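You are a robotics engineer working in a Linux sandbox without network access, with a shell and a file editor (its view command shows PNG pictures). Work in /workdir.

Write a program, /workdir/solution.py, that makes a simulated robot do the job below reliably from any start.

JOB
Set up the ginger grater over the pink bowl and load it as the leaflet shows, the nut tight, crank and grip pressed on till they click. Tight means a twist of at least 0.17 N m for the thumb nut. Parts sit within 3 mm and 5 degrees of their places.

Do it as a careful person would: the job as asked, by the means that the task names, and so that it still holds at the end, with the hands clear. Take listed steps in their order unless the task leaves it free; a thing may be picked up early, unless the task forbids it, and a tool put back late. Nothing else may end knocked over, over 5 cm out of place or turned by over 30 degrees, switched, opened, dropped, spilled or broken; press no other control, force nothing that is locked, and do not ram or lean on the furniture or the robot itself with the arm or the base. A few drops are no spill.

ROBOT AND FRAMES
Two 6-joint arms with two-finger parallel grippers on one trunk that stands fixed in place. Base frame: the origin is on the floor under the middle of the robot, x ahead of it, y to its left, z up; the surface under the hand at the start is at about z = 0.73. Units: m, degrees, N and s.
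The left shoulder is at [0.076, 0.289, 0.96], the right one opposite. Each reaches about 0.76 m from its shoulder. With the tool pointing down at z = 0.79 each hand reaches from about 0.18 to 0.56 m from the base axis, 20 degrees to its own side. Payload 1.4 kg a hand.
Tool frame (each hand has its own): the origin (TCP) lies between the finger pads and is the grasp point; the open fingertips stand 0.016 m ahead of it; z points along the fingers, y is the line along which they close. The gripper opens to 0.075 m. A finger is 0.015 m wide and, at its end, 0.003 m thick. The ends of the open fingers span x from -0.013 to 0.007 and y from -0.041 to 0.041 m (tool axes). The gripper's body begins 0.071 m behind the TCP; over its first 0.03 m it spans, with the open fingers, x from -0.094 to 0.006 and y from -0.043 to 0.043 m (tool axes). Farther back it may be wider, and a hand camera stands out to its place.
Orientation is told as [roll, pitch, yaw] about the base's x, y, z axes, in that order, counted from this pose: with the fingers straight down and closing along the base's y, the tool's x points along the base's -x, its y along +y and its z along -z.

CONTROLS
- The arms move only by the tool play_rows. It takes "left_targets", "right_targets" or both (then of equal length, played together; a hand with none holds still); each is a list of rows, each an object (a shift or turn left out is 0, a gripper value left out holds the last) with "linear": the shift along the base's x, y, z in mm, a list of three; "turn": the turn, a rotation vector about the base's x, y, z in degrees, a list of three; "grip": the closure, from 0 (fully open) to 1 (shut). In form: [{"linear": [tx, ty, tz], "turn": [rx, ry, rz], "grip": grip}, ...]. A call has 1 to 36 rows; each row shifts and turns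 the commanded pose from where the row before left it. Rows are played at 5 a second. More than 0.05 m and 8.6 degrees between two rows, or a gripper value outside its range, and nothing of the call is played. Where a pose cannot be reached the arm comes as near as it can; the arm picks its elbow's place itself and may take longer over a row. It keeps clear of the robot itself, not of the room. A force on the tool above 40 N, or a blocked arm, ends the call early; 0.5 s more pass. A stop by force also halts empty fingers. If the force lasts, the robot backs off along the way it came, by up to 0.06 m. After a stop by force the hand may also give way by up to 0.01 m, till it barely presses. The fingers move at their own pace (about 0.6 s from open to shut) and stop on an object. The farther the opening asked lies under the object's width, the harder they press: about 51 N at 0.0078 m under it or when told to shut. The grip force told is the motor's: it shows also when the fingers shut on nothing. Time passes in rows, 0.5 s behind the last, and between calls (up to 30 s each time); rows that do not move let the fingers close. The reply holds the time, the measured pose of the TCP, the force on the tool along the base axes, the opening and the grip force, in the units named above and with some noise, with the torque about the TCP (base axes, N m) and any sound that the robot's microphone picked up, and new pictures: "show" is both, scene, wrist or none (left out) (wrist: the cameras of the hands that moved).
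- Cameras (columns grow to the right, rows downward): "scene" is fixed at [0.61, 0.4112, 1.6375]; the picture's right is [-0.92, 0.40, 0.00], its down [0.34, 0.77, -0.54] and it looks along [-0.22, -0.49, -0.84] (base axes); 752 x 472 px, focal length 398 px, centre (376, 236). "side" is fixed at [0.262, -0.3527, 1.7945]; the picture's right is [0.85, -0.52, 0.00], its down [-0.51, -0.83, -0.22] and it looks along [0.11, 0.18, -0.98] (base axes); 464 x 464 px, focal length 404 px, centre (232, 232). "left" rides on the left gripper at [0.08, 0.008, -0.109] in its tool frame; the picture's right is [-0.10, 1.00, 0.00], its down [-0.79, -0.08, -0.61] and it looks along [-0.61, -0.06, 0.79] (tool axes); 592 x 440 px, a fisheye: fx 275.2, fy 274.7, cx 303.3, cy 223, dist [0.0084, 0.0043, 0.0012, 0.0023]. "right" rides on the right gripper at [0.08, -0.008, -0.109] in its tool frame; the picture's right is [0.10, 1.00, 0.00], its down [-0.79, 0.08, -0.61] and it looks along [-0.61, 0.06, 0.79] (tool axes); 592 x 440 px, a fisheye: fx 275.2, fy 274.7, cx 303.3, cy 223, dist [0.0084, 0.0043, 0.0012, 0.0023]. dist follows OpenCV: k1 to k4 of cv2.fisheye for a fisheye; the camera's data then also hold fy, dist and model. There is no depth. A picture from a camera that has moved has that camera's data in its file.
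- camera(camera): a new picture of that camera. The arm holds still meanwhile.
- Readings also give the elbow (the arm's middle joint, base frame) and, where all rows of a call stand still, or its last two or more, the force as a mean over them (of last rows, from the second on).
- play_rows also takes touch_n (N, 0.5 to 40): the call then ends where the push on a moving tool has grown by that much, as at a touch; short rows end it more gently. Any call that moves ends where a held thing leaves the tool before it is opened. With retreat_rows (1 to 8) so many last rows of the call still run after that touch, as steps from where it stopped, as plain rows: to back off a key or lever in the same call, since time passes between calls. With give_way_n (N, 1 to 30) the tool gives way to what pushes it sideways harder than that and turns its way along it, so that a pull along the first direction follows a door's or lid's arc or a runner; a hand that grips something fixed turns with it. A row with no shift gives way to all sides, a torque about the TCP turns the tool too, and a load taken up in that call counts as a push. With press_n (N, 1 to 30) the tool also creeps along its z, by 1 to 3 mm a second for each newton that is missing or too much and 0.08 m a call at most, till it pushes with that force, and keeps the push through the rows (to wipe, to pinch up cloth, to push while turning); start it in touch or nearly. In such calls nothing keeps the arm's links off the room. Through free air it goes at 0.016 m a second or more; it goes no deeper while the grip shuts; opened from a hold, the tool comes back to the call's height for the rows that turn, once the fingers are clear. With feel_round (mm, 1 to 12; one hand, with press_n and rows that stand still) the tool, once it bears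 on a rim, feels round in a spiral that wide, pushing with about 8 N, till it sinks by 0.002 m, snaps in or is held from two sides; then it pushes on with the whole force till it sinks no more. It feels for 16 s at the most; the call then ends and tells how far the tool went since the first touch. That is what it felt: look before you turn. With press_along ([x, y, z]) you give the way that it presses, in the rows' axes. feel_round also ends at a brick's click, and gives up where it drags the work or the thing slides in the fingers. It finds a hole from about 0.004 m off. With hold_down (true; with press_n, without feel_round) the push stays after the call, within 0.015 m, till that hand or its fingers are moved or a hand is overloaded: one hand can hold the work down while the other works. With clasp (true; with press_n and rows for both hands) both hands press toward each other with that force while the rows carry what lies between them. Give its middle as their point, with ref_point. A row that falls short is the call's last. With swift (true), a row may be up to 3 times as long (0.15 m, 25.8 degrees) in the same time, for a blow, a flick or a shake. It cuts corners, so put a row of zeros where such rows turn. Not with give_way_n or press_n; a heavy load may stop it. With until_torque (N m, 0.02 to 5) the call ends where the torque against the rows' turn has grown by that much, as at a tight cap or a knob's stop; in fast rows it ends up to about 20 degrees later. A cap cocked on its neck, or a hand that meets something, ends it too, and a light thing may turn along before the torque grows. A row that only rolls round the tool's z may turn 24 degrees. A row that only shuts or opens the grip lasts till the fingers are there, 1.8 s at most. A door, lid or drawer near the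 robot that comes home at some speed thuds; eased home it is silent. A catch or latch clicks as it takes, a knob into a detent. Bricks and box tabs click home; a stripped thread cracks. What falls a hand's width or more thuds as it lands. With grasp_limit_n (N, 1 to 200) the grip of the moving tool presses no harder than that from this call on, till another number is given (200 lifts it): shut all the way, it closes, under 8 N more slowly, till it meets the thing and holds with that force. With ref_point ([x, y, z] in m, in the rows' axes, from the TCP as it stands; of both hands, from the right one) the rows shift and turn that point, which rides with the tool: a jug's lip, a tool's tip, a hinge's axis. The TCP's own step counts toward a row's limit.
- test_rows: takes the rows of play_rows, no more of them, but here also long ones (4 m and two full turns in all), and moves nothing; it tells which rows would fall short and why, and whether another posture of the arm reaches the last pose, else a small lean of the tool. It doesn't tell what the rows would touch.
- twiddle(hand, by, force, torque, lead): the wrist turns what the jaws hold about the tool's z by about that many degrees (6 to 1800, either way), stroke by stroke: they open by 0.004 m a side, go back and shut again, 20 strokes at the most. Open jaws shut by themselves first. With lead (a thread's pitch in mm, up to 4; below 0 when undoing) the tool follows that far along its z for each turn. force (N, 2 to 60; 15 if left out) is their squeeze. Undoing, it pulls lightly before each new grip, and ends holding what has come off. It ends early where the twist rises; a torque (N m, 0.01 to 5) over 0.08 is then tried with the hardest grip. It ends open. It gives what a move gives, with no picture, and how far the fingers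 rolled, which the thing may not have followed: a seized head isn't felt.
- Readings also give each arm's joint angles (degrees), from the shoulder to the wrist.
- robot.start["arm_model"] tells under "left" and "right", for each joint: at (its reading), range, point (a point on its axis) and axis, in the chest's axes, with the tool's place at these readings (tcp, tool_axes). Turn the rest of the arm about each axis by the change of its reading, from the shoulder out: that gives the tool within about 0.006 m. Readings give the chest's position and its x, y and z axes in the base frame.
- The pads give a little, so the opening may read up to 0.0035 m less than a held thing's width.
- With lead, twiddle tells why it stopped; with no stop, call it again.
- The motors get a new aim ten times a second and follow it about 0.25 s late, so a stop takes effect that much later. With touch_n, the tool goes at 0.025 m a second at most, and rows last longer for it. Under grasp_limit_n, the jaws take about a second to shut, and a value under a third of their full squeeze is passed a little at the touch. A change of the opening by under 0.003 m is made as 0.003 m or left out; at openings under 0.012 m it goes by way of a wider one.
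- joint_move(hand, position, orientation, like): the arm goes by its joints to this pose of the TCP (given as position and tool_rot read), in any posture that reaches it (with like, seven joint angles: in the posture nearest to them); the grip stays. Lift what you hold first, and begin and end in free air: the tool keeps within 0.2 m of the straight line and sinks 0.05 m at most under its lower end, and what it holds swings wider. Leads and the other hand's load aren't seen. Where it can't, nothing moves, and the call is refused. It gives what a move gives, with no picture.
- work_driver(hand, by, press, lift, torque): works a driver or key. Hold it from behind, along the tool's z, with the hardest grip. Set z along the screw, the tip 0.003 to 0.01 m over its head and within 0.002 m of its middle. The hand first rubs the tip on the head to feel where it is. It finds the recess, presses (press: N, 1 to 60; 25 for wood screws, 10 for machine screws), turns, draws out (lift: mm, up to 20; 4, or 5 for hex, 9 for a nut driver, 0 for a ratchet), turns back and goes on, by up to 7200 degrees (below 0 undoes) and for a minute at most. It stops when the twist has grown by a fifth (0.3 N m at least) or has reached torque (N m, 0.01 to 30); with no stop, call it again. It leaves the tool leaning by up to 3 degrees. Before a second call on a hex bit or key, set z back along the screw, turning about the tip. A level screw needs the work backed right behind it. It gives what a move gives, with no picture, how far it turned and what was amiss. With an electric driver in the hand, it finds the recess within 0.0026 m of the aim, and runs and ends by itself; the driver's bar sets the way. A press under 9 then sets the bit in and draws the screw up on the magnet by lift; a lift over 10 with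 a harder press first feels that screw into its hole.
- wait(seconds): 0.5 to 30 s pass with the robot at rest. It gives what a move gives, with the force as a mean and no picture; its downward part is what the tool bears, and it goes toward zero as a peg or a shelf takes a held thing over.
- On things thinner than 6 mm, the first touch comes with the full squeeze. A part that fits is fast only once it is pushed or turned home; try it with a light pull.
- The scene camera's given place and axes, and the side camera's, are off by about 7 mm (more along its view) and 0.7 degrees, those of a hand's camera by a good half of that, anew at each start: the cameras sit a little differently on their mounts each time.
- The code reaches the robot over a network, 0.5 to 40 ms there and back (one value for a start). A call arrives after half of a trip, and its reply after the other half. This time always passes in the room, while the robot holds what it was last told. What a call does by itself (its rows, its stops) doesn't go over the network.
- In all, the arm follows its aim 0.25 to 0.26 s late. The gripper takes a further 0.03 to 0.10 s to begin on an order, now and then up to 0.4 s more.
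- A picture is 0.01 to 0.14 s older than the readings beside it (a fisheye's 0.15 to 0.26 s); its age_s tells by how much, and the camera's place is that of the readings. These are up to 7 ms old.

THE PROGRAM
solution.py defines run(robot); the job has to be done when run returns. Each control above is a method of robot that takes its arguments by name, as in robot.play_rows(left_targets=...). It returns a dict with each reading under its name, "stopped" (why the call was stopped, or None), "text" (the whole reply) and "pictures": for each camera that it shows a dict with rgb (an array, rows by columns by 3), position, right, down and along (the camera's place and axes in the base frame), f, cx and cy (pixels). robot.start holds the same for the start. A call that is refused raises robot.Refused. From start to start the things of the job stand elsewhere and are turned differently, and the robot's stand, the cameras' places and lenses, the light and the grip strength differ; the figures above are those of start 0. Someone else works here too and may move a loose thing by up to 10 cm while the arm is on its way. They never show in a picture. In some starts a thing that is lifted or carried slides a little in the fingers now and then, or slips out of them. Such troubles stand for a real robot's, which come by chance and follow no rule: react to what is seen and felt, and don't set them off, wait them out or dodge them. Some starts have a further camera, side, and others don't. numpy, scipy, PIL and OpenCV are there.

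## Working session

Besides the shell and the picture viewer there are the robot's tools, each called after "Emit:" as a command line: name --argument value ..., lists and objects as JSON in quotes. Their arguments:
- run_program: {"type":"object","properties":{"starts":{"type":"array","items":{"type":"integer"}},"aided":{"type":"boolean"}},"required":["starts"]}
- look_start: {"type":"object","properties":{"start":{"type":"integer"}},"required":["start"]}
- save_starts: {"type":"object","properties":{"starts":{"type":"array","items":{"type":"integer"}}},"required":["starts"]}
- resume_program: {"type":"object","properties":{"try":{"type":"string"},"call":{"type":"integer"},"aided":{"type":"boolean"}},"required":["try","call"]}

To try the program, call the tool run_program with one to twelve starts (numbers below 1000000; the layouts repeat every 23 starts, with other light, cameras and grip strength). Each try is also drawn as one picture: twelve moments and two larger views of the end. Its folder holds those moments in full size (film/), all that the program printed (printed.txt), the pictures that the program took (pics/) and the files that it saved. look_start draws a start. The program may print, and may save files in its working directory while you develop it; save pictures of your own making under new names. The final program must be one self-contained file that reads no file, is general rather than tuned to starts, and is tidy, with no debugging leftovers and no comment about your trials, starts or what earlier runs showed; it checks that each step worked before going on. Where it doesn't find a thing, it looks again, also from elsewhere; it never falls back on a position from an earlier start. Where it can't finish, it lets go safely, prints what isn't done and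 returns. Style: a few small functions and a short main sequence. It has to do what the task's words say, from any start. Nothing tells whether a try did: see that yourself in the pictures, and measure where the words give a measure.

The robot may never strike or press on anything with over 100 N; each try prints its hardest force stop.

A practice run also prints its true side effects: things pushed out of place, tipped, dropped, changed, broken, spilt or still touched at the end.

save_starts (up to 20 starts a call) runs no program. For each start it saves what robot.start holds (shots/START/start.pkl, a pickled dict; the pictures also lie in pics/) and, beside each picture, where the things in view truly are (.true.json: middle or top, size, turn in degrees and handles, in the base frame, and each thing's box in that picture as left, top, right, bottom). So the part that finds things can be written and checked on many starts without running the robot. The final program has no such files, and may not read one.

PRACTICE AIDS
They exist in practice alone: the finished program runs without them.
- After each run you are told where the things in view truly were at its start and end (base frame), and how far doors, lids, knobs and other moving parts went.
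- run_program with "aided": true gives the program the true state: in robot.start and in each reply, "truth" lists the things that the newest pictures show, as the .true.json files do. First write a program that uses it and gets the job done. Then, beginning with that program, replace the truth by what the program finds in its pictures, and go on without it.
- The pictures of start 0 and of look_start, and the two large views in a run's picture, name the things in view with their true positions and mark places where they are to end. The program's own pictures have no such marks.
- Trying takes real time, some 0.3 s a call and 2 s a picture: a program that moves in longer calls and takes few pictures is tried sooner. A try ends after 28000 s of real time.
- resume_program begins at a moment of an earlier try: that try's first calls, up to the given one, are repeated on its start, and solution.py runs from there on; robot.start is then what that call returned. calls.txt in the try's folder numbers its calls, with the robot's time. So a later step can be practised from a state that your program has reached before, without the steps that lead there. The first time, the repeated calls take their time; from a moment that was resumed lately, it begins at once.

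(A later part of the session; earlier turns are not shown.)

View /workdir/v/sheet.png

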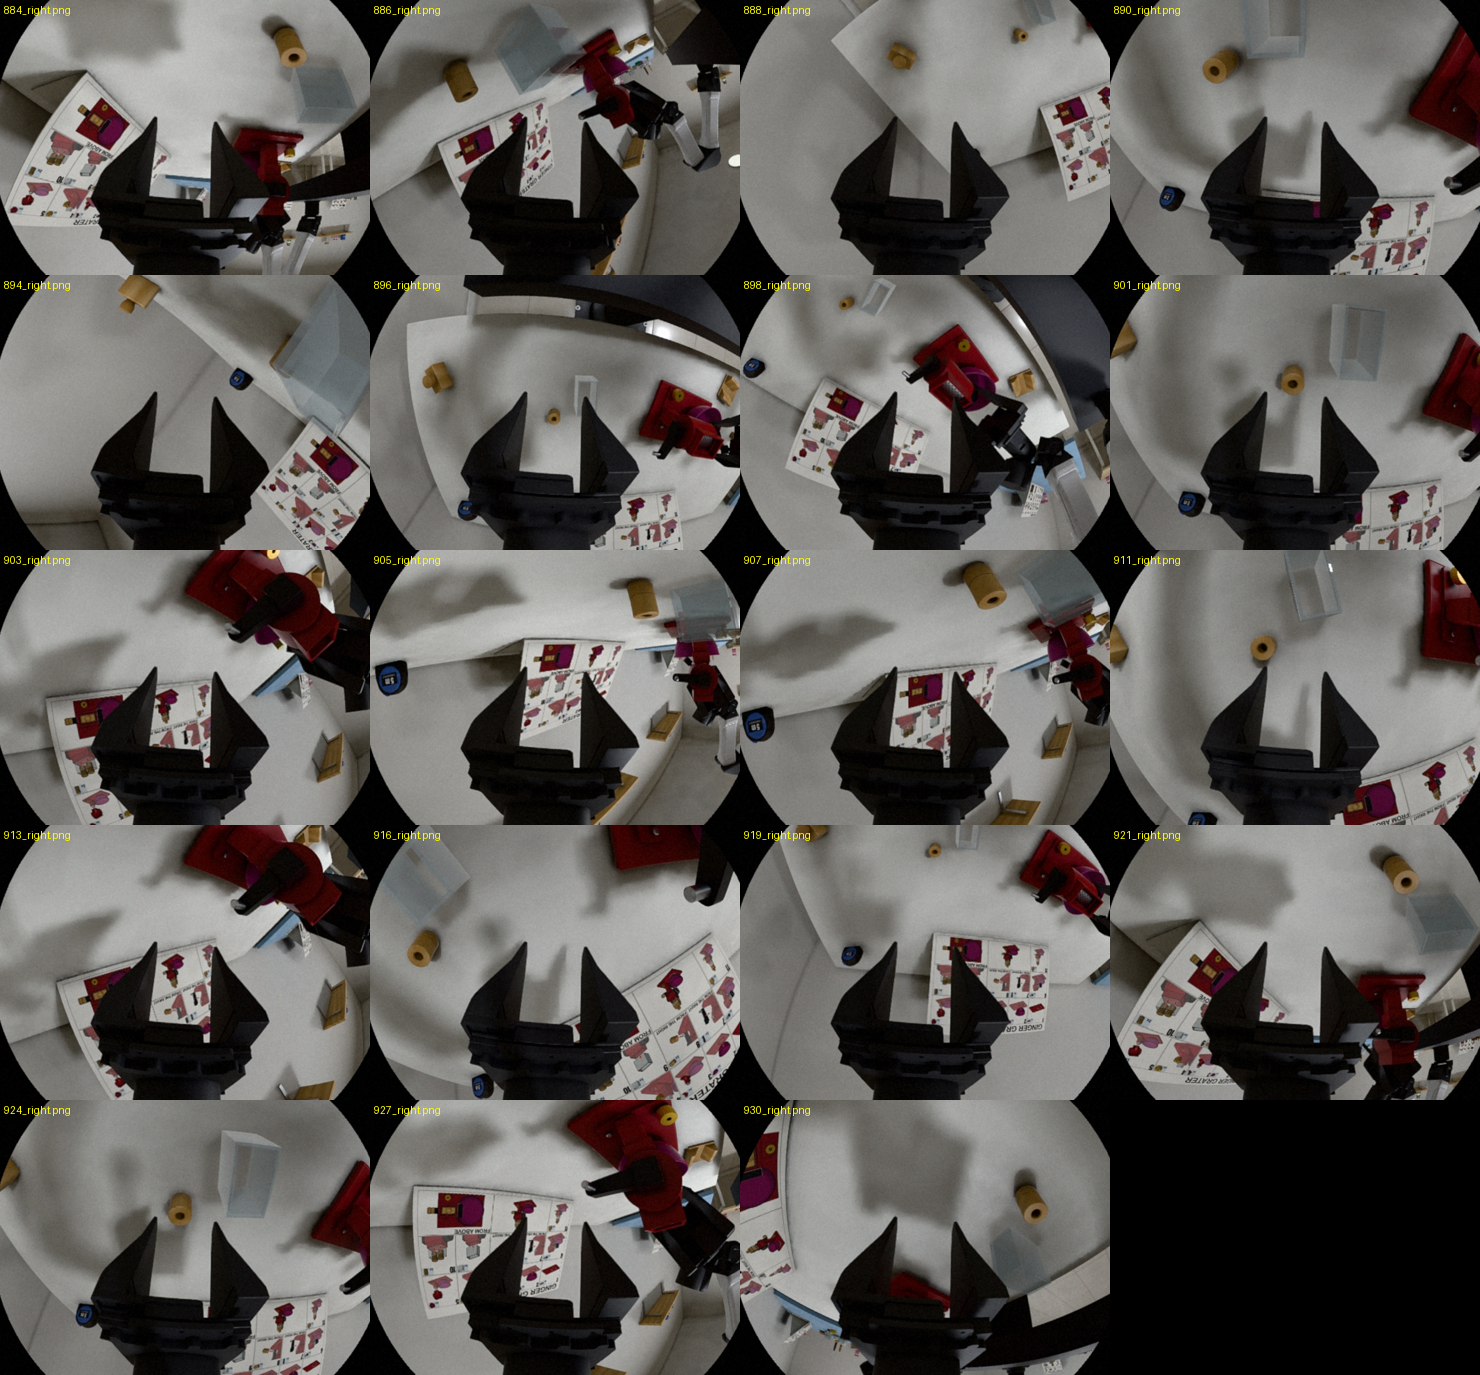

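```bash
cd /workdir/dev; python3 - <<'E'
from sub import *
sub('30','HOPPER = Kind(','GRIP.falls = np.array([*GRIP.falls, GRIP.twin])\nHOPPER = Kind(')
sub('67','''def free_spots(thing, *kept):
    """Random poses on the table in which a thing is well clear of all others, and of the room that is kept free."""
    world, kind = thing.world, thing.kind
''','''def room_round(thing, poses, *kept):
    """How far a thing in each pose is from all others, from the room that is kept free, and from the table's edge."""
    world, skins = thing.world, at(poses, thing.kind.skin)
    gaps = gap_to(obstacles(world, thing) + [(BASE.shape, pose) for pose in (*world.kept, *kept)], skins, np.zeros(skins.shape[1]))
    return np.minimum(gaps, on_top(world, skins) + 18)


def free_spots(thing, *kept):
    """Random poses on the table in which a thing has room."""
    world = thing.world
''')
sub('67','''    skins = at(poses, kind.skin)
    gaps = gap_to(obstacles(world, thing) + [(BASE.shape, pose) for pose in (*world.kept, *kept)], skins, np.zeros(len(kind.skin)))
    gaps = np.minimum(gaps, on_top(world, skins) + 18)
''','''    gaps = room_round(thing, poses, *kept)
''')
sub('67','''        for _ in range(3):
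            via = down + (up + ahead[:, None]).min((0, 2))[:, None] + 2
''','''        toll = 2 + thing.fallen * 60 / room_round(thing, spots)
        for _ in range(3):
            via = down + ((up + ahead[:, None]).min((0, 2)) + toll)[:, None]
''')
E
grep -n "^FAR\|FAR =\|FAR," ../src/*.py | head -3
cat > t_234.py <<'E'
from load import *
import types
from PIL import Image
start=pickle.load(open(sorted(glob.glob('/workdir/shots/*/start.pkl'))[0],'rb'))
print(GRIP.falls[:,2])
for falls in (GRIP.falls[:-1],GRIP.falls):
  GRIP.falls=falls
  for n in (884,886,888,890,896,898,901,905,907,911,916,919,921,924,930):
    w=World(types.SimpleNamespace(start=start)); f=f'/workdir/runs/078_start234/pics/{n}_right'
    j=json.load(open(f+'.json')); j['rgb']=np.array(Image.open(f+'.png').convert('RGB'))
    P=np.eye(4); P[:3,:3]=np.array([j['right'],j['down'],j['along']]).T; P[:3,3]=np.array(j['position'])*1000
    u,_,v=np.linalg.svd(P[:3,:3]); P[:3,:3]=u@v
    cam=Frame(w,P,spread(4,2.5)); view=View(j,cam); g=w.grip; g.rests=GRIP.falls
    out=[]
    for tint,o in patches(view):
        if tint==TAN:
            s=[x for p in g.shape.patches for x in sightings(view,o,g,p)]
            s=[x for x in s if norm(x[2][:2,3]-(376,-296))<70]
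            out+=s
    out.sort(key=lambda s:-s[0]); best={}
    for s in out: best.setdefault(round(s[2][2,2]),(round(s[0],2),at(s[2],g.shape.middle).round()))
    print(n,best)
E
timeout 300 python3 t_234.py
```

```text
../src/65_plan.py:16:FAR = 40.0
[[-1.    0.    0.03 11.9 ]
 [ 0.    0.    1.    0.  ]
 [ 0.    0.   -1.   33.  ]]
884 {0: (np.float64(0.74), array([ 383., -296.,  742.])), 1: (np.float64(0.5), array([ 383., -296.,  746.]))}
886 {0: (np.float64(0.58), array([ 391., -288.,  742.])), 1: (np.float64(0.41), array([ 384., -292.,  746.]))}
888 {0: (np.float64(0.66), array([ 360., -283.,  742.])), 1: (np.float64(0.48), array([ 360., -282.,  746.]))}
890 {0: (np.float64(0.62), array([ 381., -305.,  742.])), 1: (np.float64(0.4), array([ 383., -306.,  746.]))}
896 {0: (np.float64(0.64), array([ 367., -290.,  742.])), 1: (np.float64(0.45), array([ 367., -289.,  746.]))}
898 {0: (np.float64(0.72), array([ 379., -301.,  742.])), 1: (np.float64(0.45), array([ 379., -302.,  746.]))}
901 {0: (np.float64(0.62), array([ 375., -300.,  742.])), 1: (np.float64(0.41), array([ 377., -300.,  746.]))}
905 {}
907 {0: (np.float64(0.64), array([ 383., -298.,  742.])), 1: (np.float64(0.36), array([ 381., -303.,  746.]))}
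911 {0: (np.float64(0.58), array([ 375., -302.,  742.])), 1: (np.float64(0.38), array([ 376., -302.,  746.]))}
916 {0: (np.float64(0.5), array([ 381., -303.,  742.])), 1: (np.float64(0.44), array([ 380., -302.,  746.]))}
919 {0: (np.float64(0.68), array([ 367., -299.,  742.]))}
921 {0: (np.float64(0.71), array([ 382., -297.,  742.])), 1: (np.float64(0.48), array([ 382., -296.,  746.]))}
924 {0: (np.float64(0.63), array([ 376., -300.,  742.])), 1: (np.float64(0.43), array([ 376., -300.,  746.]))}
930 {0: (np.float64(0.73), array([ 382., -294.,  742.])), 1: (np.float64(0.45), array([ 382., -294.,  746.]))}
884 {-1: (np.float64(0.7), array([ 385., -299.,  746.])), 1: (np.float64(0.5), array([ 383., -296.,  746.]))}
886 {-1: (np.float64(0.54), array([ 384., -293.,  746.])), 1: (np.float64(0.43), array([ 386., -291.,  746.]))}
888 {-1: (np.float64(0.61), array([ 359., -285.,  746.])), 1: (np.float64(0.5), array([ 360., -282.,  746.]))}
890 {-1: (np.float64(0.6), array([ 380., -303.,  746.])), 1: (np.float64(0.41), array([ 382., -306.,  746.]))}
896 {-1: (np.float64(0.64), array([ 365., -290.,  746.])), 1: (np.float64(0.45), array([ 367., -289.,  746.]))}
898 {-1: (np.float64(0.67), array([ 377., -300.,  746.])), 1: (np.float64(0.48), array([ 379., -301.,  746.]))}
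901 {-1: (np.float64(0.6), array([ 374., -300.,  746.])), 1: (np.float64(0.54), array([ 376., -300.,  746.]))}
905 {}
907 {-1: (np.float64(0.6), array([ 381., -304.,  746.])), 1: (np.float64(0.48), array([ 382., -301.,  746.]))}
911 {-1: (np.float64(0.57), array([ 375., -301.,  746.])), 1: (np.float64(0.37), array([ 376., -302.,  746.]))}
916 {-1: (np.float64(0.68), array([ 379., -299.,  746.])), 1: (np.float64(0.48), array([ 381., -302.,  746.])), 0: (np.float64(0.46), array([ 380., -304.,  742.]))}
919 {-1: (np.float64(0.64), array([ 366., -299.,  746.]))}
921 {-1: (np.float64(0.68), array([ 384., -299.,  746.])), 1: (np.float64(0.49), array([ 382., -296.,  746.]))}
924 {-1: (np.float64(0.6), array([ 373., -300.,  746.])), 1: (np.float64(0.45), array([ 377., -300.,  746.]))}
930 {-1: (np.float64(0.68), array([ 386., -294.,  746.])), 1: (np.float64(0.49), array([ 382., -294.,  746.]))}
```

```bash
cd /workdir/dev; cat ../src/78_crank*; cat F; ls -t t_*.py | head -8; cat t_fall3.py
```

```text
# ---------------------------------------------------------------- the drum, the crank and its grip

DRUM_PLACE = shift(-2.8, 0, 52.3) @ turn("y", -90)
CRANK_PLACE = shift(z=-44.6) @ turn("x", 180) @ turn("z", -90)
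GRIP_PLACE = shift(56, 0, 14)
HUB_HIDDEN = np.where(CRANK.grasps[:, 0, 0] > 0, 20, 0)
CRANK_GRAZED = 100 * np.maximum(GRIP.grasps[:, 2, 2] + 0.42, 0) ** 2


def fit_drum(world):
    """Slides the drum in, rolled as far as the arm's reach calls for."""
    seats = [Seat(world.drum, world.housing, DRUM_PLACE @ turn("z", -roll), 70, push=6, clear=38, mouth=-25, short=10, arm=world.left)
             for roll in (0, 9, 18, 27)]
    lifting = np.minimum(grasp_costs(world.left, world.drum, [world.drum.pose], LIFT)[0], 20)
    fit_part(min(seats, key=lambda seat: (lifting + seat.costs(world.left)).min() + seats.index(seat) / 3))


def back_drum(world, angle=0):
    """Takes hold of the drum with the left hand, and keeps it pushed into the housing."""
    arm, drum, way = world.left, world.drum, -world.drum.pose[:3, 2]
    take_hold(arm, drum, *best_grasp(arm, drum, DRUM, (8 if angle else 28) * way, angle))
    drive({arm: arm.read})
    slide(arm, way, 20, 6)
    drive({arm: arm.read + arm.strain(arm.read, 3 * way)})
    drum.put(world.housing, DRUM_PLACE @ turn("z", yaw_of(inv(DRUM_PLACE) @ drum.place)), spread(0.6, 0.6, 1.5, 1, 1, 3))
    world.housing.loosen(spread(0.7, 1))


def press_crank(arm, crank):
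    """Presses the hub on with the fingertips, while the other hand pushes back, till it clicks."""
    world, way = arm.world, -crank.pose[:3, 2]
    touch, _ = best_grasp(arm, crank, HUB_PRESS, 25 * way)
    set_jaws(arm, 0)
    travel(arm, arm.joints_for(crank.pose @ shift(z=35) @ touch))
    for height in (15, 0, -3):
        look(arm, world.housing, crank)
        glide(arm, crank.pose @ shift(z=height) @ touch)
    settle(arm, crank.pose @ shift(z=-3) @ touch)
    slide(arm, way, 15, 2)
    starts = {each: each.read for each in world.arms}
    for force in itertools.takewhile(lambda _: not world.clicked, range(5, 36, 3)):
        pushes = {arm: force * way, arm.other: -(force + 4) * way}
        drive({each: start + each.strain(start, pushes[each]) for each, start in starts.items()}, 0.1)
    drive({arm: starts[arm], arm.other: starts[arm.other] + arm.other.strain(starts[arm.other], -3 * way)}, 0.15)
    glide(arm, shift(*-40 * way) @ arm.pose)


def confirm_click(seat):
    if not seat.thing.world.clicked:
        confirm(seat)
        raise Setback(f"the {seat.thing.name} does not click")
    seat.thing.put(seat.host, seat.place @ turn("z", yaw_of(inv(seat.place) @ seat.thing.place)), spread(0.4, 0.4, 1, 1, 1, 3))


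def fit_crank(world):
    seat = Seat(world.crank, world.drum, CRANK_PLACE, 13.9, push=3, short=14, handicap=HUB_HIDDEN, arm=world.right)
    if not world.crank.fitted:
        level_shaft(world)
        later = Seat(world.grip, world.drum, CRANK_PLACE @ GRIP_PLACE, 16, short=8, handicap=CRANK_GRAZED, arm=world.right)
        fetch(world.grip, later.costs, pick_up=False)
        carry_to(fetch(world.crank, seat.costs), seat)
        world.clicked = False
    if not world.left.busy:
        back_drum(world)
    if not world.crank.fitted:
        insert(world.right, seat)
    if not world.clicked:
        press_crank(world.right, world.crank)
    confirm_click(seat)


def fit_grip(world):
    """Slides the grip on its pin, and squeezes it home with the jaws across it and the crank."""
    arm, grip = world.right, world.grip
    seat = Seat(grip, world.crank, GRIP_PLACE, 16, push=3, short=8, handicap=CRANK_GRAZED, arm=arm)
    if not grip.fitted:
        world.clicked = False
        crank_angle(world)
        fit_part(seat)
    if not world.clicked:
        take_hold(arm, grip, *best_grasp(arm, grip, GRIP_CLAMP))
        let_go(arm)
    confirm_click(seat)


def crank_angle(world):
    """Finds how the drum is turned, by the crank or by the bare shaft. Tells how far it has to go on clockwise till the crank hangs down."""
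    arm, drum, hub = world.right, world.drum, world.drum.pose @ CRANK_PLACE
    riders = [t for t in (world.crank, world.grip) if t.fitted]
    point_camera(arm, hub[:3, 3], riders[:1], hub[:3, :2].T, 170 if riders else 120)
    view, things = photograph(arm), riders or [drum]
    observe(view, world.housing, world.column, world.base)
    turns = turn("z", np.arange(-180, 180, 6) if riders else np.arange(-58, 32, 3) - yaw_of(inv(DRUM_PLACE) @ drum.place))
    group, blockers = [(t.shape, inv(things[0].pose) @ t.pose) for t in things], blockers_for(view.camera.pose, things, [arm])
    merits = [fit(view, group, guess, spread(2, 2, 2, 1, 1, 2), guess, 0, blockers).merit
              for guess in inv(view.camera.pose) @ drum.pose @ turns @ inv(drum.pose) @ things[0].pose]
    drum.put(world.housing, drum.place @ turns[np.argmax(merits)], spread(0.5, 0.5, 1.5, 0.5, 0.5, 5))
    if observe(view, things[0]).score < SEEN and riders:
        raise Setback("the crank is not seen on its shaft")
    return yaw_of(inv(world.crank.pose if riders else drum.pose @ CRANK_PLACE) @ turn("y", 90))


def turn_drum(world, angle):
    back_drum(world, angle)
    twist(world.left, world.drum.pose, angle, 4, 4)
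    let_go(world.left)


def level_shaft(world):
    """Turns the drum, if need be, till the crank can go on about level."""
    for _ in range(3):
        angle = crank_angle(world) + 103
        if abs(angle) < 20:
            return
        turn_drum(world, np.clip(angle, -25, 25))


def hang_crank(world):
    """Turns the drum till the crank hangs straight down, and leaves it pushed home."""
    if world.left.busy:
        let_go(world.left)
    for stroke in range(9):
        angle = np.clip(crank_angle(world), -25, 25)
        if abs(angle) < 3 * min(stroke, 2):
            return
        turn_drum(world, angle)
    raise Setback("the crank does not hang straight down")


#!/bin/bash
cd /workdir/dev; export OMP_NUM_THREADS=1 OPENBLAS_NUM_THREADS=1
echo ${@:-$(seq 0 22)} | xargs -n1 -P2 python3 fake.py 2>&1 | grep -v "^ *[~^]*$" | tail -30 | cut -c1-260
t_234.py
t_193.py
t_sh.py
t_x.py
t_roll.py
t_site2.py
t_8d.py
t_8c.py
exec(open('fake.py').read().split("if __name__=='__main__'")[0])
i=int(sys.argv[1]); w=full(i); _D.f=open(f'/tmp/fall{i}.txt','w'); rg=np.random.default_rng(i)
cache=f'/tmp/states{i}.pkl'
if not os.path.exists(cache):
    S={}
    for name,step,arg in steps(w):
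        snap(w,'s'); S[name]=base64.b64encode(zlib.compress(_D.snaps['s'][1])); step(arg)
    pickle.dump(S,open(cache,'wb'))
S=pickle.load(open(cache,'rb')); _ph=G['photograph']; out=[]
class Done(Exception): pass
def _enter(*a): raise Done
G['enter']=_enter
only=os.environ.get('ONLY')
for name,step,arg in steps(w):
    th={'column':w.column,'housing':w.housing,'pusher':w.pusher,'hopper':w.hopper,'first ginger':w.ginger,'thumb nut':w.nut,'crank':w.crank,'drum':w.drum}.get(name)
    for k in range(2 if th else 0):
        G['photograph']=lambda a:a.lens; restore(w,S[name]); G['photograph']=_ph
        while True:
            f=th.kind.falls[rg.choice([j for j,f in enumerate(th.kind.falls) if abs(f[2,2])<.3 or th is w.crank])]
            P=on_table(*(th.middle+(w.base.middle-th.middle)*rg.uniform(0,1))[:2]+rg.normal(0,35,2),rg.uniform(0,360))@f
            if gap_to(obstacles(w,th),at(P,th.kind.skin),np.zeros(len(th.kind.skin)))>1 and on_top(w,at(P,th.kind.skin))>-30: break
        if only and f'{th.name[:4]}{k}' not in only: continue
        th.rests=th.kind.falls; lay_down(th,P); n=open(_D.f.name).read().count('> set_down'); t0=time.time(); w.chance=np.random.default_rng(k); log('CASE',th,k,P)
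        for tr in range(3):
            try: _D.depth=0; step(arg)
            except Done: r='ok'; break
            except Setback as e: r='FAIL '+str(e)[:22]; free_hands(w.arms)
        out.append(f"{th.name[:4]}{k} {r}"+f"/{tr}"*bool(tr)+f" {open(_D.f.name).read().count('> set_down')-n} {time.time()-t0:.0f}s|")
print(i,*out,flush=True)
```

```bash
cd /workdir/dev; ls /tmp/states*.pkl | tr '\n' ' '; python3 - <<'E'
s=open('t_fall3.py').read()
s=s.replace("th={'column':w.column,'housing':w.housing,'pusher':w.pusher,'hopper':w.hopper,'first ginger':w.ginger,'thumb nut':w.nut,'crank':w.crank,'drum':w.drum}.get(name)","th={'housing':w.housing,'grip':w.grip}.get(name)")
s=s.replace("f=th.kind.falls[rg.choice([j for j,f in enumerate(th.kind.falls) if abs(f[2,2])<.3 or th is w.crank])]","f=th.kind.falls[2] if th is w.grip else th.kind.falls[rg.choice([j for j,f in enumerate(th.kind.falls) if abs(f[2,2])<.3])]")
open('t_fall4.py','w').write(s)
E
export OMP_NUM_THREADS=1 OPENBLAS_NUM_THREADS=1; time (echo 4 9 2 13 | timeout 400 xargs -n1 -P2 python3 t_fall4.py 2>&1 | tail -20)
```

```text
/tmp/states1.pkl /tmp/states12.pkl /tmp/states16.pkl /tmp/states3.pkl /tmp/states7.pkl /tmp/states8.pkl 4 hous0 ok 1 5s| hous1 ok 1 5s| grip0 ok 1 25s| grip1 ok 1 50s|
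9 hous0 ok 0 1s| hous1 ok 4 20s| grip0 ok/1 2 53s| grip1 FAIL the grip is out of rea/2 0 4s|
2 hous0 ok 1 15s| hous1 ok 1 18s| grip0 ok 1 56s| grip1 ok 2 58s|
13 hous0 ok 0 1s| hous1 ok 1 15s| grip0 ok 1 31s| grip1 ok 2 45s|
real	5m5.818s
user	7m16.717s
sys	0m48.463s
```

```bash
cd /workdir/dev; python3 build.py; python3 lint.py; cp -r ../src ../old/src_079; cp ../solution.py ../old/solution_079.py; diff ../old/solution_077.py ../solution.py; wc -l ../solution.py; grep -n "open(\|pickle\|log(" ../solution.py
```

```text
unused globals []
max line 148
374a375
> GRIP.falls = np.array([*GRIP.falls, GRIP.twin])
1177a1179,1185
> def room_round(thing, poses, *kept):
>     """How far a thing in each pose is from all others, from the room that is kept free, and from the table's edge."""
>     world, skins = thing.world, at(poses, thing.kind.skin)
>     gaps = gap_to(obstacles(world, thing) + [(BASE.shape, pose) for pose in (*world.kept, *kept)], skins, np.zeros(skins.shape[1]))
>     return np.minimum(gaps, on_top(world, skins) + 18)
> 
> 
1179,1180c1187,1188
<     """Random poses on the table in which a thing is well clear of all others, and of the room that is kept free."""
<     world, kind = thing.world, thing.kind
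---
>     """Random poses on the table in which a thing has room."""
>     world = thing.world
1185,1187c1193
<     skins = at(poses, kind.skin)
<     gaps = gap_to(obstacles(world, thing) + [(BASE.shape, pose) for pose in (*world.kept, *kept)], skins, np.zeros(len(kind.skin)))
<     gaps = np.minimum(gaps, on_top(world, skins) + 18)
---
>     gaps = room_round(thing, poses, *kept)
1210a1217
>         toll = 2 + thing.fallen * 60 / room_round(thing, spots)
1212c1219
<             via = down + (up + ahead[:, None]).min((0, 2))[:, None] + 2
---
>             via = down + ((up + ahead[:, None]).min((0, 2)) + toll)[:, None]
2270 ../solution.py
1052:        marks = sum(1.5 * np.log(norm(np.cross(unit(target - eyes[:, :3, 3]), way)) + 0.1) for way in across)
1053:        marks = marks - np.log(distance) - norm(joints - arm.read) / 400 - arm.dread(joints) - 99
1060:        return sum(np.log(weights.sum() + 1) for *_, weights, _ in lines)
```

Emit:
run_program --starts '[242,243,244,245,246,247,248,249,250,251,252,253]'

```text
start 242: the program ran to its end; ended at 3019 s after 2603 calls; force stops 0; side effects: none; picture: runs/079_start242/film.png
truly, at the start (base frame, m): grater base middle [0.314, -0.064, 0.745], turned -138.0 degrees; catch bowl middle [0.517, 0.066, 0.76], turned 4.0 degrees; grater column middle [0.248, -0.317, 0.765], turned 35.0 degrees; drum housing middle [0.512, -0.306, 0.778], turned 79.0 degrees; grating drum middle [0.392, 0.21, 0.764], turned 94.0 degrees; feed hopper middle [0.631, -0.495, 0.758], turned 117.0 degrees; ginger chunk middle [0.271, 0.215, 0.748], turned 103.0 degrees; ginger chunk middle [0.557, 0.303, 0.748], turned -171.0 degrees; pusher middle [0.409, -0.431, 0.764], turned -115.0 degrees; thumb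 nut middle [0.326, -0.378, 0.739], turned 123.0 degrees; grater crank middle [0.507, -0.408, 0.74], turned -6.0 degrees; crank grip middle [0.403, -0.566, 0.742], turned -13.0 degrees; drum cradle middle [0.392, 0.22, 0.742], turned -86.0 degrees
truly, at the end (base frame, m): grater base middle [0.361, -0.07, 0.745], turned -115.0 degrees; catch bowl middle [0.378, -0.035, 0.774], turned -26.0 degrees; grater column middle [0.325, -0.119, 0.779], turned -116.0 degrees; drum housing middle [0.338, -0.118, 0.844], turned -116.0 degrees; grating drum middle [0.339, -0.115, 0.847], turned 154.0 degrees; feed hopper middle [0.339, -0.116, 0.908], turned -116.0 degrees; ginger chunk middle [0.345, -0.108, 0.92], turned -20.0 degrees; ginger chunk middle [0.329, -0.131, 0.89], turned 18.0 degrees; pusher middle [0.443, -0.217, 0.764], turned -165.0 degrees; thumb nut middle [0.288, -0.102, 0.76], turned -160.0 degrees; grater crank middle [0.311, -0.168, 0.821], turned 157.0 degrees; crank grip middle [0.301, -0.181, 0.793], turned -26.0 degrees; drum cradle middle [0.392, 0.22, 0.742], turned -86.0 degrees
second ginger: the second_ginger is not seen standing in the hopper
second ginger: the second_ginger is not seen standing in the hopper
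second ginger: the second_ginger is not seen standing in the hopper
second ginger: the second_ginger is not seen standing in the hopper
second ginger: the second_ginger is not seen standing in the hopper
pusher: the pusher does not go in
pusher: the pusher does not go in
pusher: the pusher does not go in
pusher: the pusher sticks
pusher: the pusher does not go in
pusher: the pusher does not go in
pusher: the pusher does not go in
pusher: the pusher does not go in
Not done: pusher

start 243: the program ran to its end; ended at 1668 s after 1232 calls; force stops 0; side effects: none; picture: runs/079_start243/film.png
truly, at the start (base frame, m): grater base middle [0.372, -0.073, 0.745], turned -8.0 degrees; catch bowl middle [0.537, 0.326, 0.76], turned -97.0 degrees; grater column middle [0.62, -0.236, 0.765], turned 117.0 degrees; drum housing middle [0.605, -0.354, 0.778], turned 29.0 degrees; grating drum middle [0.402, 0.154, 0.764], turned 84.0 degrees; feed hopper middle [0.56, -0.039, 0.758], turned 68.0 degrees; ginger chunk middle [0.228, 0.285, 0.748], turned 10.0 degrees; ginger chunk middle [0.318, 0.269, 0.748], turned 168.0 degrees; pusher middle [0.389, -0.486, 0.764], turned -87.0 degrees; thumb nut middle [0.457, -0.429, 0.739], turned 77.0 degrees; grater crank middle [0.376, -0.292, 0.74], turned -133.0 degrees; crank grip middle [0.231, -0.269, 0.742], turned -157.0 degrees; drum cradle middle [0.403, 0.163, 0.742], turned -96.0 degrees
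truly, at the end (base frame, m): grater base middle [0.363, -0.031, 0.745], turned -105.0 degrees; catch bowl middle [0.374, 0.006, 0.774], turned -147.0 degrees; grater column middle [0.336, -0.086, 0.779], turned -105.0 degrees; drum housing middle [0.349, -0.084, 0.844], turned -107.0 degrees; grating drum middle [0.35, -0.081, 0.847], turned 163.0 degrees; feed hopper middle [0.35, -0.082, 0.907], turned 73.0 degrees; ginger chunk middle [0.354, -0.068, 0.89], turned 0.0 degrees; ginger chunk middle [0.346, -0.092, 0.89], turned -142.0 degrees; pusher middle [0.349, -0.081, 0.943], turned 73.0 degrees; thumb nut middle [0.297, -0.076, 0.76], turned 143.0 degrees; grater crank middle [0.331, -0.138, 0.821], turned 166.0 degrees; crank grip middle [0.325, -0.152, 0.792], turned -17.0 degrees; drum cradle middle [0.402, 0.163, 0.742], turned -97.0 degrees
The grater is set up and loaded.

start 244: the program ran to its end; ended at 1508 s after 1094 calls; force stops 0; side effects: none; picture: runs/079_start244/film.png
truly, at the start (base frame, m): grater base middle [0.378, 0.079, 0.745], turned -89.0 degrees; catch bowl middle [0.455, 0.298, 0.76], turned 96.0 degrees; grater column middle [0.229, 0.131, 0.765], turned 26.0 degrees; drum housing middle [0.314, -0.349, 0.778], turned -145.0 degrees; grating drum middle [0.242, 0.312, 0.764], turned 93.0 degrees; feed hopper middle [0.411, -0.251, 0.758], turned 25.0 degrees; ginger chunk middle [0.385, 0.429, 0.748], turned 81.0 degrees; ginger chunk middle [0.425, 0.52, 0.748], turned -131.0 degrees; pusher middle [0.416, -0.51, 0.764], turned -77.0 degrees; thumb nut middle [0.31, -0.095, 0.739], turned -9.0 degrees; grater crank middle [0.502, -0.07, 0.74], turned 125.0 degrees; crank grip middle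 [0.209, -0.234, 0.742], turned 64.0 degrees; drum cradle middle [0.242, 0.321, 0.742], turned -87.0 degrees; leaflet middle [0.693, 0.051, 0.863], turned -89.0 degrees
truly, at the end (base frame, m): grater base middle [0.366, 0.06, 0.745], turned -98.0 degrees; catch bowl middle [0.372, 0.098, 0.774], turned 63.0 degrees; grater column middle [0.346, 0.002, 0.779], turned -97.0 degrees; drum housing middle [0.358, 0.006, 0.844], turned -98.0 degrees; grating drum middle [0.359, 0.009, 0.847], turned 172.0 degrees; feed hopper middle [0.358, 0.008, 0.907], turned 82.0 degrees; ginger chunk middle [0.358, -0.004, 0.89], turned 121.0 degrees; ginger chunk middle [0.361, 0.023, 0.89], turned 127.0 degrees; pusher middle [0.359, 0.009, 0.943], turned 82.0 degrees; thumb nut middle [0.306, 0.008, 0.76], turned 39.0 degrees; grater crank middle [0.35, -0.05, 0.821], turned 176.0 degrees; crank grip middle [0.347, -0.065, 0.792], turned -8.0 degrees; drum cradle middle [0.242, 0.321, 0.742], turned -87.0 degrees
The grater is set up and loaded.

start 245: the program ran to its end; ended at 1710 s after 1301 calls; force stops 0; side effects: none; picture: runs/079_start245/film.png
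truly, at the start (base frame, m): grater base middle [0.438, 0.086, 0.745], turned -152.0 degrees; catch bowl middle [0.591, -0.075, 0.76], turned -80.0 degrees; grater column middle [0.358, -0.083, 0.765], turned -136.0 degrees; drum housing middle [0.517, -0.224, 0.778], turned 133.0 degrees; grating drum middle [0.74, 0.228, 0.764], turned 36.0 degrees; feed hopper middle [0.428, -0.364, 0.758], turned 60.0 degrees; ginger chunk middle [0.629, 0.142, 0.748], turned -41.0 degrees; ginger chunk middle [0.603, 0.307, 0.748], turned -175.0 degrees; pusher middle [0.304, -0.36, 0.764], turned 130.0 degrees; thumb nut middle [0.408, -0.204, 0.739], turned 86.0 degrees; grater crank middle [0.26, -0.179, 0.74], turned 17.0 degrees; crank grip middle [0.183, -0.261, 0.742], turned -23.0 degrees; leaflet middle [0.71, -0.288, 0.863], turned -136.0 degrees
truly, at the end (base frame, m): grater base middle [0.423, 0.012, 0.745], turned -110.0 degrees; catch bowl middle [0.437, 0.05, 0.774], turned -81.0 degrees; grater column middle [0.391, -0.04, 0.779], turned -110.0 degrees; drum housing middle [0.403, -0.039, 0.844], turned -108.0 degrees; grating drum middle [0.404, -0.036, 0.847], turned 161.0 degrees; feed hopper middle [0.403, -0.038, 0.907], turned 72.0 degrees; ginger chunk middle [0.407, -0.023, 0.89], turned -157.0 degrees; ginger chunk middle [0.4, -0.046, 0.89], turned 151.0 degrees; pusher middle [0.403, -0.038, 0.942], turned 72.0 degrees; thumb nut middle [0.353, -0.026, 0.76], turned 115.0 degrees; grater crank middle [0.383, -0.092, 0.821], turned 164.0 degrees; crank grip middle [0.375, -0.106, 0.793], turned -19.0 degrees; tape measure middle [0.382, -0.594, 0.763], turned -123.0 degrees
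column: the column is not where it was
The grater is set up and loaded.

start 246: the program ran to its end; ended at 1707 s after 1241 calls; force stops 0; side effects: none; picture: runs/079_start246/film.png
truly, at the start (base frame, m): grater base middle [0.484, -0.047, 0.745], turned 44.0 degrees; catch bowl middle [0.529, 0.176, 0.76], turned -6.0 degrees; grater column middle [0.365, -0.483, 0.765], turned -26.0 degrees; drum housing middle [0.634, -0.313, 0.778], turned 67.0 degrees; grating drum middle [0.4, 0.175, 0.764], turned 89.0 degrees; feed hopper middle [0.371, -0.24, 0.758], turned 3.0 degrees; ginger chunk middle [0.463, 0.394, 0.748], turned 107.0 degrees; ginger chunk middle [0.319, 0.124, 0.748], turned -106.0 degrees; pusher middle [0.463, -0.373, 0.764], turned -152.0 degrees; thumb nut middle [0.528, -0.38, 0.739], turned -138.0 degrees; grater crank middle [0.586, -0.595, 0.74], turned -78.0 degrees; crank grip middle [0.558, -0.27, 0.742], turned -89.0 degrees; drum cradle middle [0.4, 0.185, 0.742], turned -92.0 degrees
truly, at the end (base frame, m): grater base middle [0.417, -0.025, 0.745], turned -102.0 degrees; catch bowl middle [0.425, 0.013, 0.774], turned -32.0 degrees; grater column middle [0.393, -0.081, 0.779], turned -102.0 degrees; drum housing middle [0.405, -0.078, 0.844], turned -102.0 degrees; grating drum middle [0.406, -0.075, 0.847], turned 168.0 degrees; feed hopper middle [0.405, -0.076, 0.907], turned 78.0 degrees; ginger chunk middle [0.407, -0.066, 0.89], turned 36.0 degrees; ginger chunk middle [0.402, -0.091, 0.89], turned -180.0 degrees; pusher middle [0.404, -0.075, 0.943], turned -102.0 degrees; thumb nut middle [0.353, -0.073, 0.76], turned 26.0 degrees; grater crank middle [0.393, -0.133, 0.821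], turned 171.0 degrees; crank grip middle [0.388, -0.148, 0.792], turned -12.0 degrees; drum cradle middle [0.4, 0.184, 0.742], turned -92.0 degrees
The grater is set up and loaded.

start 247: the program ran to its end; ended at 1742 s after 1259 calls; force stops 0; side effects: none; picture: runs/079_start247/film.png
truly, at the start (base frame, m): grater base middle [0.58, 0.055, 0.745], turned 33.0 degrees; catch bowl middle [0.553, 0.39, 0.76], turned 89.0 degrees; grater column middle [0.381, -0.352, 0.765], turned -62.0 degrees; drum housing middle [0.655, -0.125, 0.778], turned -84.0 degrees; grating drum middle [0.399, 0.312, 0.764], turned 71.0 degrees; feed hopper middle [0.531, -0.121, 0.758], turned 170.0 degrees; ginger chunk middle [0.472, 0.527, 0.748], turned -168.0 degrees; ginger chunk middle [0.428, 0.417, 0.748], turned -170.0 degrees; pusher middle [0.373, -0.239, 0.764], turned 116.0 degrees; thumb nut middle [0.571, -0.43, 0.739], turned 42.0 degrees; grater crank middle [0.363, 0.056, 0.74], turned 157.0 degrees; crank grip middle [0.37, -0.081, 0.742], turned 97.0 degrees; drum cradle middle [0.402, 0.321, 0.742], turned -109.0 degrees
truly, at the end (base frame, m): grater base middle [0.39, 0.034, 0.745], turned -97.0 degrees; catch bowl middle [0.395, 0.073, 0.774], turned 40.0 degrees; grater column middle [0.371, -0.024, 0.779], turned -97.0 degrees; drum housing middle [0.382, -0.02, 0.844], turned -96.0 degrees; grating drum middle [0.383, -0.016, 0.847], turned 174.0 degrees; feed hopper middle [0.383, -0.018, 0.907], turned 85.0 degrees; ginger chunk middle [0.382, -0.006, 0.89], turned 141.0 degrees; ginger chunk middle [0.38, -0.031, 0.89], turned 106.0 degrees; pusher middle [0.381, -0.017, 0.943], turned -95.0 degrees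; thumb nut middle [0.331, -0.019, 0.76], turned -54.0 degrees; grater crank middle [0.377, -0.076, 0.821], turned -13.0 degrees; crank grip middle [0.376, -0.092, 0.792], turned -6.0 degrees; drum cradle middle [0.402, 0.321, 0.742], turned -109.0 degrees
setting the base in reach: the left hand met something
setting the base in reach: a move was stopped: stopped in row 4 (left hand): the arm was blocked; the commanded pose is now the measured one
setting the base in reach: the left hand met something
The grater is set up and loaded.

start 248: the program ran to its end; ended at 2006 s after 1414 calls; force stops 0; side effects: none; picture: runs/079_start248/film.png
truly, at the start (base frame, m): grater base middle [0.567, 0.038, 0.745], turned 84.0 degrees; catch bowl middle [0.468, 0.241, 0.76], turned 104.0 degrees; grater column middle [0.467, -0.174, 0.765], turned 178.0 degrees; drum housing middle [0.562, -0.192, 0.778], turned -53.0 degrees; grating drum middle [0.3, 0.147, 0.764], turned 75.0 degrees; feed hopper middle [0.348, -0.215, 0.758], turned 173.0 degrees; ginger chunk middle [0.45, 0.476, 0.748], turned -124.0 degrees; ginger chunk middle [0.349, 0.506, 0.748], turned 148.0 degrees; pusher middle [0.621, -0.315, 0.764], turned -43.0 degrees; thumb nut middle [0.407, -0.043, 0.739], turned -77.0 degrees; grater crank middle [0.33, -0.065, 0.74], turned -132.0 degrees; crank grip middle [0.514, -0.404, 0.742], turned 61.0 degrees; drum cradle middle [0.303, 0.156, 0.742], turned -105.0 degrees
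truly, at the end (base frame, m): grater base middle [0.447, -0.012, 0.745], turned -106.0 degrees; catch bowl middle [0.458, 0.025, 0.774], turned 87.0 degrees; grater column middle [0.419, -0.067, 0.779], turned -106.0 degrees; drum housing middle [0.431, -0.064, 0.844], turned -104.0 degrees; grating drum middle [0.432, -0.061, 0.847], turned 166.0 degrees; feed hopper middle [0.432, -0.062, 0.907], turned 76.0 degrees; ginger chunk middle [0.427, -0.076, 0.89], turned 54.0 degrees; ginger chunk middle [0.433, -0.052, 0.89], turned 43.0 degrees; pusher middle [0.43, -0.061, 0.943], turned 76.0 degrees; thumb nut middle [0.38, -0.055, 0.76], turned -57.0 degrees; grater crank middle [0.417, -0.119, 0.821], turned 171.0 degrees; crank grip middle [0.413, -0.134, 0.792], turned -14.0 degrees; drum cradle middle [0.302, 0.156, 0.742], turned -105.0 degrees
setting the base in reach: the nut slipped out of the fingers
The grater is set up and loaded.

start 249: the program ran to its end; ended at 1779 s after 1243 calls; force stops 0; side effects: none; picture: runs/079_start249/film.png
truly, at the start (base frame, m): grater base middle [0.422, -0.044, 0.745], turned 4.0 degrees; catch bowl middle [0.578, 0.127, 0.76], turned 168.0 degrees; grater column middle [0.312, -0.368, 0.765], turned 74.0 degrees; drum housing middle [0.621, -0.024, 0.778], turned 141.0 degrees; grating drum middle [0.312, 0.133, 0.764], turned 74.0 degrees; feed hopper middle [0.548, -0.26, 0.758], turned 52.0 degrees; ginger chunk middle [0.678, 0.285, 0.748], turned -171.0 degrees; ginger chunk middle [0.613, 0.381, 0.748], turned 154.0 degrees; pusher middle [0.659, -0.377, 0.764], turned 49.0 degrees; thumb nut middle [0.418, -0.252, 0.739], turned -25.0 degrees; grater crank middle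 [0.347, -0.164, 0.74], turned 171.0 degrees; crank grip middle [0.462, -0.336, 0.742], turned -41.0 degrees; drum cradle middle [0.315, 0.142, 0.742], turned -106.0 degrees
truly, at the end (base frame, m): grater base middle [0.4, -0.006, 0.745], turned -111.0 degrees; catch bowl middle [0.414, 0.029, 0.774], turned 118.0 degrees; grater column middle [0.368, -0.058, 0.779], turned -111.0 degrees; drum housing middle [0.38, -0.057, 0.844], turned -108.0 degrees; grating drum middle [0.381, -0.054, 0.847], turned 162.0 degrees; feed hopper middle [0.38, -0.055, 0.907], turned 72.0 degrees; ginger chunk middle [0.385, -0.041, 0.89], turned -48.0 degrees; ginger chunk middle [0.379, -0.066, 0.89], turned 137.0 degrees; pusher middle [0.38, -0.055, 0.942], turned 72.0 degrees; thumb nut middle [0.331, -0.044, 0.76], turned 97.0 degrees; grater crank middle [0.36, -0.11, 0.821], turned 165.0 degrees; crank grip middle [0.353, -0.124, 0.793], turned -18.0 degrees; drum cradle middle [0.314, 0.142, 0.742], turned -107.0 degrees
column: the column slipped out of the fingers
column: the column is not where it was
second ginger: the second_ginger slipped out of the fingers
The grater is set up and loaded.

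start 250: the program ran to its end; ended at 1478 s after 1134 calls; force stops 0; side effects: none; picture: runs/079_start250/film.png
truly, at the start (base frame, m): grater base middle [0.478, -0.023, 0.745], turned -99.0 degrees; catch bowl middle [0.651, 0.141, 0.76], turned -89.0 degrees; grater column middle [0.395, -0.372, 0.765], turned 150.0 degrees; drum housing middle [0.502, -0.23, 0.778], turned -22.0 degrees; grating drum middle [0.367, 0.224, 0.764], turned 108.0 degrees; feed hopper middle [0.593, -0.354, 0.758], turned 13.0 degrees; ginger chunk middle [0.544, 0.408, 0.748], turned 89.0 degrees; ginger chunk middle [0.554, 0.207, 0.748], turned -13.0 degrees; pusher middle [0.5, -0.328, 0.764], turned -70.0 degrees; thumb nut middle [0.545, -0.483, 0.739], turned 17.0 degrees; grater crank middle [0.644, 0.018, 0.74], turned -111.0 degrees; crank grip middle [0.674, -0.348, 0.742], turned -26.0 degrees; drum cradle middle [0.364, 0.233, 0.742], turned -72.0 degrees
truly, at the end (base frame, m): grater base middle [0.426, 0.011, 0.745], turned -117.0 degrees; catch bowl middle [0.444, 0.045, 0.775], turned -105.0 degrees; grater column middle [0.388, -0.037, 0.779], turned -117.0 degrees; drum housing middle [0.401, -0.038, 0.844], turned -117.0 degrees; grating drum middle [0.402, -0.034, 0.847], turned 153.0 degrees; feed hopper middle [0.401, -0.036, 0.907], turned 63.0 degrees; ginger chunk middle [0.394, -0.049, 0.89], turned 21.0 degrees; ginger chunk middle [0.406, -0.028, 0.89], turned -25.0 degrees; pusher middle [0.4, -0.034, 0.943], turned 63.0 degrees; thumb nut middle [0.352, -0.02, 0.76], turned 65.0 degrees; grater crank middle [0.373, -0.087, 0.821], turned 155.0 degrees; crank grip middle [0.364, -0.1, 0.792], turned -28.0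 degrees; drum cradle middle [0.364, 0.233, 0.742], turned -72.0 degrees
The grater is set up and loaded.

start 251: the program ran to its end; ended at 1661 s after 1204 calls; force stops 0; side effects: none; picture: runs/079_start251/film.png
truly, at the start (base frame, m): grater base middle [0.552, 0.015, 0.745], turned -74.0 degrees; catch bowl middle [0.474, 0.266, 0.76], turned 166.0 degrees; grater column middle [0.517, -0.198, 0.765], turned -78.0 degrees; drum housing middle [0.395, -0.273, 0.778], turned 159.0 degrees; grating drum middle [0.306, 0.158, 0.764], turned 101.0 degrees; feed hopper middle [0.585, -0.391, 0.758], turned 70.0 degrees; ginger chunk middle [0.275, 0.333, 0.748], turned -165.0 degrees; ginger chunk middle [0.63, 0.198, 0.748], turned -43.0 degrees; pusher middle [0.312, -0.431, 0.764], turned 5.0 degrees; thumb nut middle [0.343, -0.074, 0.739], turned 154.0 degrees; grater crank middle [0.641, -0.295, 0.74], turned 63.0 degrees; crank grip middle [0.379, -0.183, 0.742], turned 48.0 degrees; drum cradle middle [0.304, 0.167, 0.742], turned -79.0 degrees
truly, at the end (base frame, m): grater base middle [0.433, 0.02, 0.745], turned -124.0 degrees; catch bowl middle [0.455, 0.052, 0.774], turned 132.0 degrees; grater column middle [0.39, -0.023, 0.779], turned -124.0 degrees; drum housing middle [0.402, -0.025, 0.844], turned -122.0 degrees; grating drum middle [0.404, -0.022, 0.847], turned 148.0 degrees; feed hopper middle [0.403, -0.023, 0.907], turned -122.0 degrees; ginger chunk middle [0.412, -0.01, 0.89], turned 33.0 degrees; ginger chunk middle [0.396, -0.033, 0.89], turned -103.0 degrees; pusher middle [0.403, -0.022, 0.943], turned 58.0 degrees; thumb nut middle [0.357, -0.001, 0.76], turned -161.0 degrees; grater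 crank middle [0.372, -0.072, 0.821], turned 151.0 degrees; crank grip middle [0.362, -0.085, 0.792], turned -32.0 degrees; drum cradle middle [0.304, 0.167, 0.742], turned -79.0 degrees
The grater is set up and loaded.

start 252: the program ran to its end; ended at 1767 s after 1294 calls; force stops 0; side effects: none; picture: runs/079_start252/film.png
truly, at the start (base frame, m): grater base middle [0.512, 0.019, 0.745], turned 115.0 degrees; catch bowl middle [0.529, 0.32, 0.76], turned -81.0 degrees; grater column middle [0.424, -0.284, 0.765], turned -122.0 degrees; drum housing middle [0.665, -0.446, 0.778], turned 174.0 degrees; grating drum middle [0.365, 0.291, 0.764], turned 58.0 degrees; feed hopper middle [0.661, -0.12, 0.758], turned -95.0 degrees; ginger chunk middle [0.395, 0.491, 0.748], turned -21.0 degrees; ginger chunk middle [0.685, 0.235, 0.748], turned -59.0 degrees; pusher middle [0.62, -0.231, 0.764], turned -101.0 degrees; thumb nut middle [0.558, -0.224, 0.739], turned -71.0 degrees; grater crank middle [0.341, 0.05, 0.74], turned 153.0 degrees; crank grip middle [0.559, -0.386, 0.742], turned 102.0 degrees; drum cradle middle [0.37, 0.299, 0.742], turned -122.0 degrees
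truly, at the end (base frame, m): grater base middle [0.432, -0.037, 0.745], turned -115.0 degrees; catch bowl middle [0.449, -0.002, 0.774], turned -123.0 degrees; grater column middle [0.396, -0.086, 0.779], turned -115.0 degrees; drum housing middle [0.408, -0.086, 0.844], turned -114.0 degrees; grating drum middle [0.41, -0.083, 0.847], turned 156.0 degrees; feed hopper middle [0.409, -0.084, 0.907], turned -114.0 degrees; ginger chunk middle [0.409, -0.085, 0.89], turned -176.0 degrees; ginger chunk middle [0.413, -0.069, 0.925], turned -126.0 degrees; pusher middle [0.62, -0.231, 0.764], turned -101.0 degrees; thumb nut middle [0.36, -0.069, 0.76], turned 141.0 degrees; grater crank middle [0.383, -0.136, 0.821], turned 159.0 degrees; crank grip middle [0.374, -0.15, 0.793], turned -24.0 degrees; drum cradle middle [0.37, 0.299, 0.742], turned -123.0 degrees
thumb nut: the nut is not where it was
second ginger: the second_ginger is not seen standing in the hopper
second ginger: the second_ginger is not seen standing in the hopper
second ginger: the second_ginger is not seen standing in the hopper
second ginger: the second_ginger is not seen standing in the hopper
second ginger: the second_ginger is not seen standing in the hopper
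second ginger: the second_ginger is not seen standing in the hopper
second ginger: the second_ginger is not seen standing in the hopper
second ginger: the second_ginger is not seen standing in the hopper
Not done: second ginger, pusher

start 253: the program ran to its end; ended at 1741 s after 1268 calls; force stops 0; side effects: none; picture: runs/079_start253/film.png
truly, at the start (base frame, m): grater base middle [0.462, -0.01, 0.745], turned 8.0 degrees; catch bowl middle [0.605, 0.185, 0.76], turned 108.0 degrees; grater column middle [0.667, -0.059, 0.765], turned -173.0 degrees; drum housing middle [0.602, -0.198, 0.778], turned -95.0 degrees; grating drum middle [0.365, 0.166, 0.764], turned 98.0 degrees; feed hopper middle [0.52, -0.355, 0.758], turned 180.0 degrees; ginger chunk middle [0.449, 0.218, 0.748], turned 70.0 degrees; ginger chunk middle [0.487, 0.151, 0.748], turned -65.0 degrees; pusher middle [0.552, -0.424, 0.764], turned 57.0 degrees; thumb nut middle [0.477, -0.558, 0.739], turned -2.0 degrees; grater crank middle [0.435, -0.243, 0.74], turned 63.0 degrees; crank grip middle [0.386, -0.411, 0.742], turned 21.0 degrees; drum cradle middle [0.363, 0.175, 0.742], turned -82.0 degrees
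truly, at the end (base frame, m): grater base middle [0.431, -0.045, 0.745], turned -104.0 degrees; catch bowl middle [0.441, -0.007, 0.774], turned 67.0 degrees; grater column middle [0.405, -0.1, 0.779], turned -104.0 degrees; drum housing middle [0.417, -0.097, 0.844], turned -102.0 degrees; grating drum middle [0.418, -0.094, 0.847], turned 167.0 degrees; feed hopper middle [0.417, -0.096, 0.907], turned -102.0 degrees; ginger chunk middle [0.414, -0.106, 0.89], turned 28.0 degrees; ginger chunk middle [0.42, -0.079, 0.89], turned 8.0 degrees; pusher middle [0.417, -0.095, 0.943], turned 78.0 degrees; thumb nut middle [0.366, -0.091, 0.76], turned 174.0 degrees; grater crank middle [0.403, -0.152, 0.821], turned 170.0 degrees; crank grip middle [0.397, -0.167, 0.792], turned -13.0 degrees; drum cradle middle [0.363, 0.175, 0.742], turned -82.0 degrees
The grater is set up and loaded.
```

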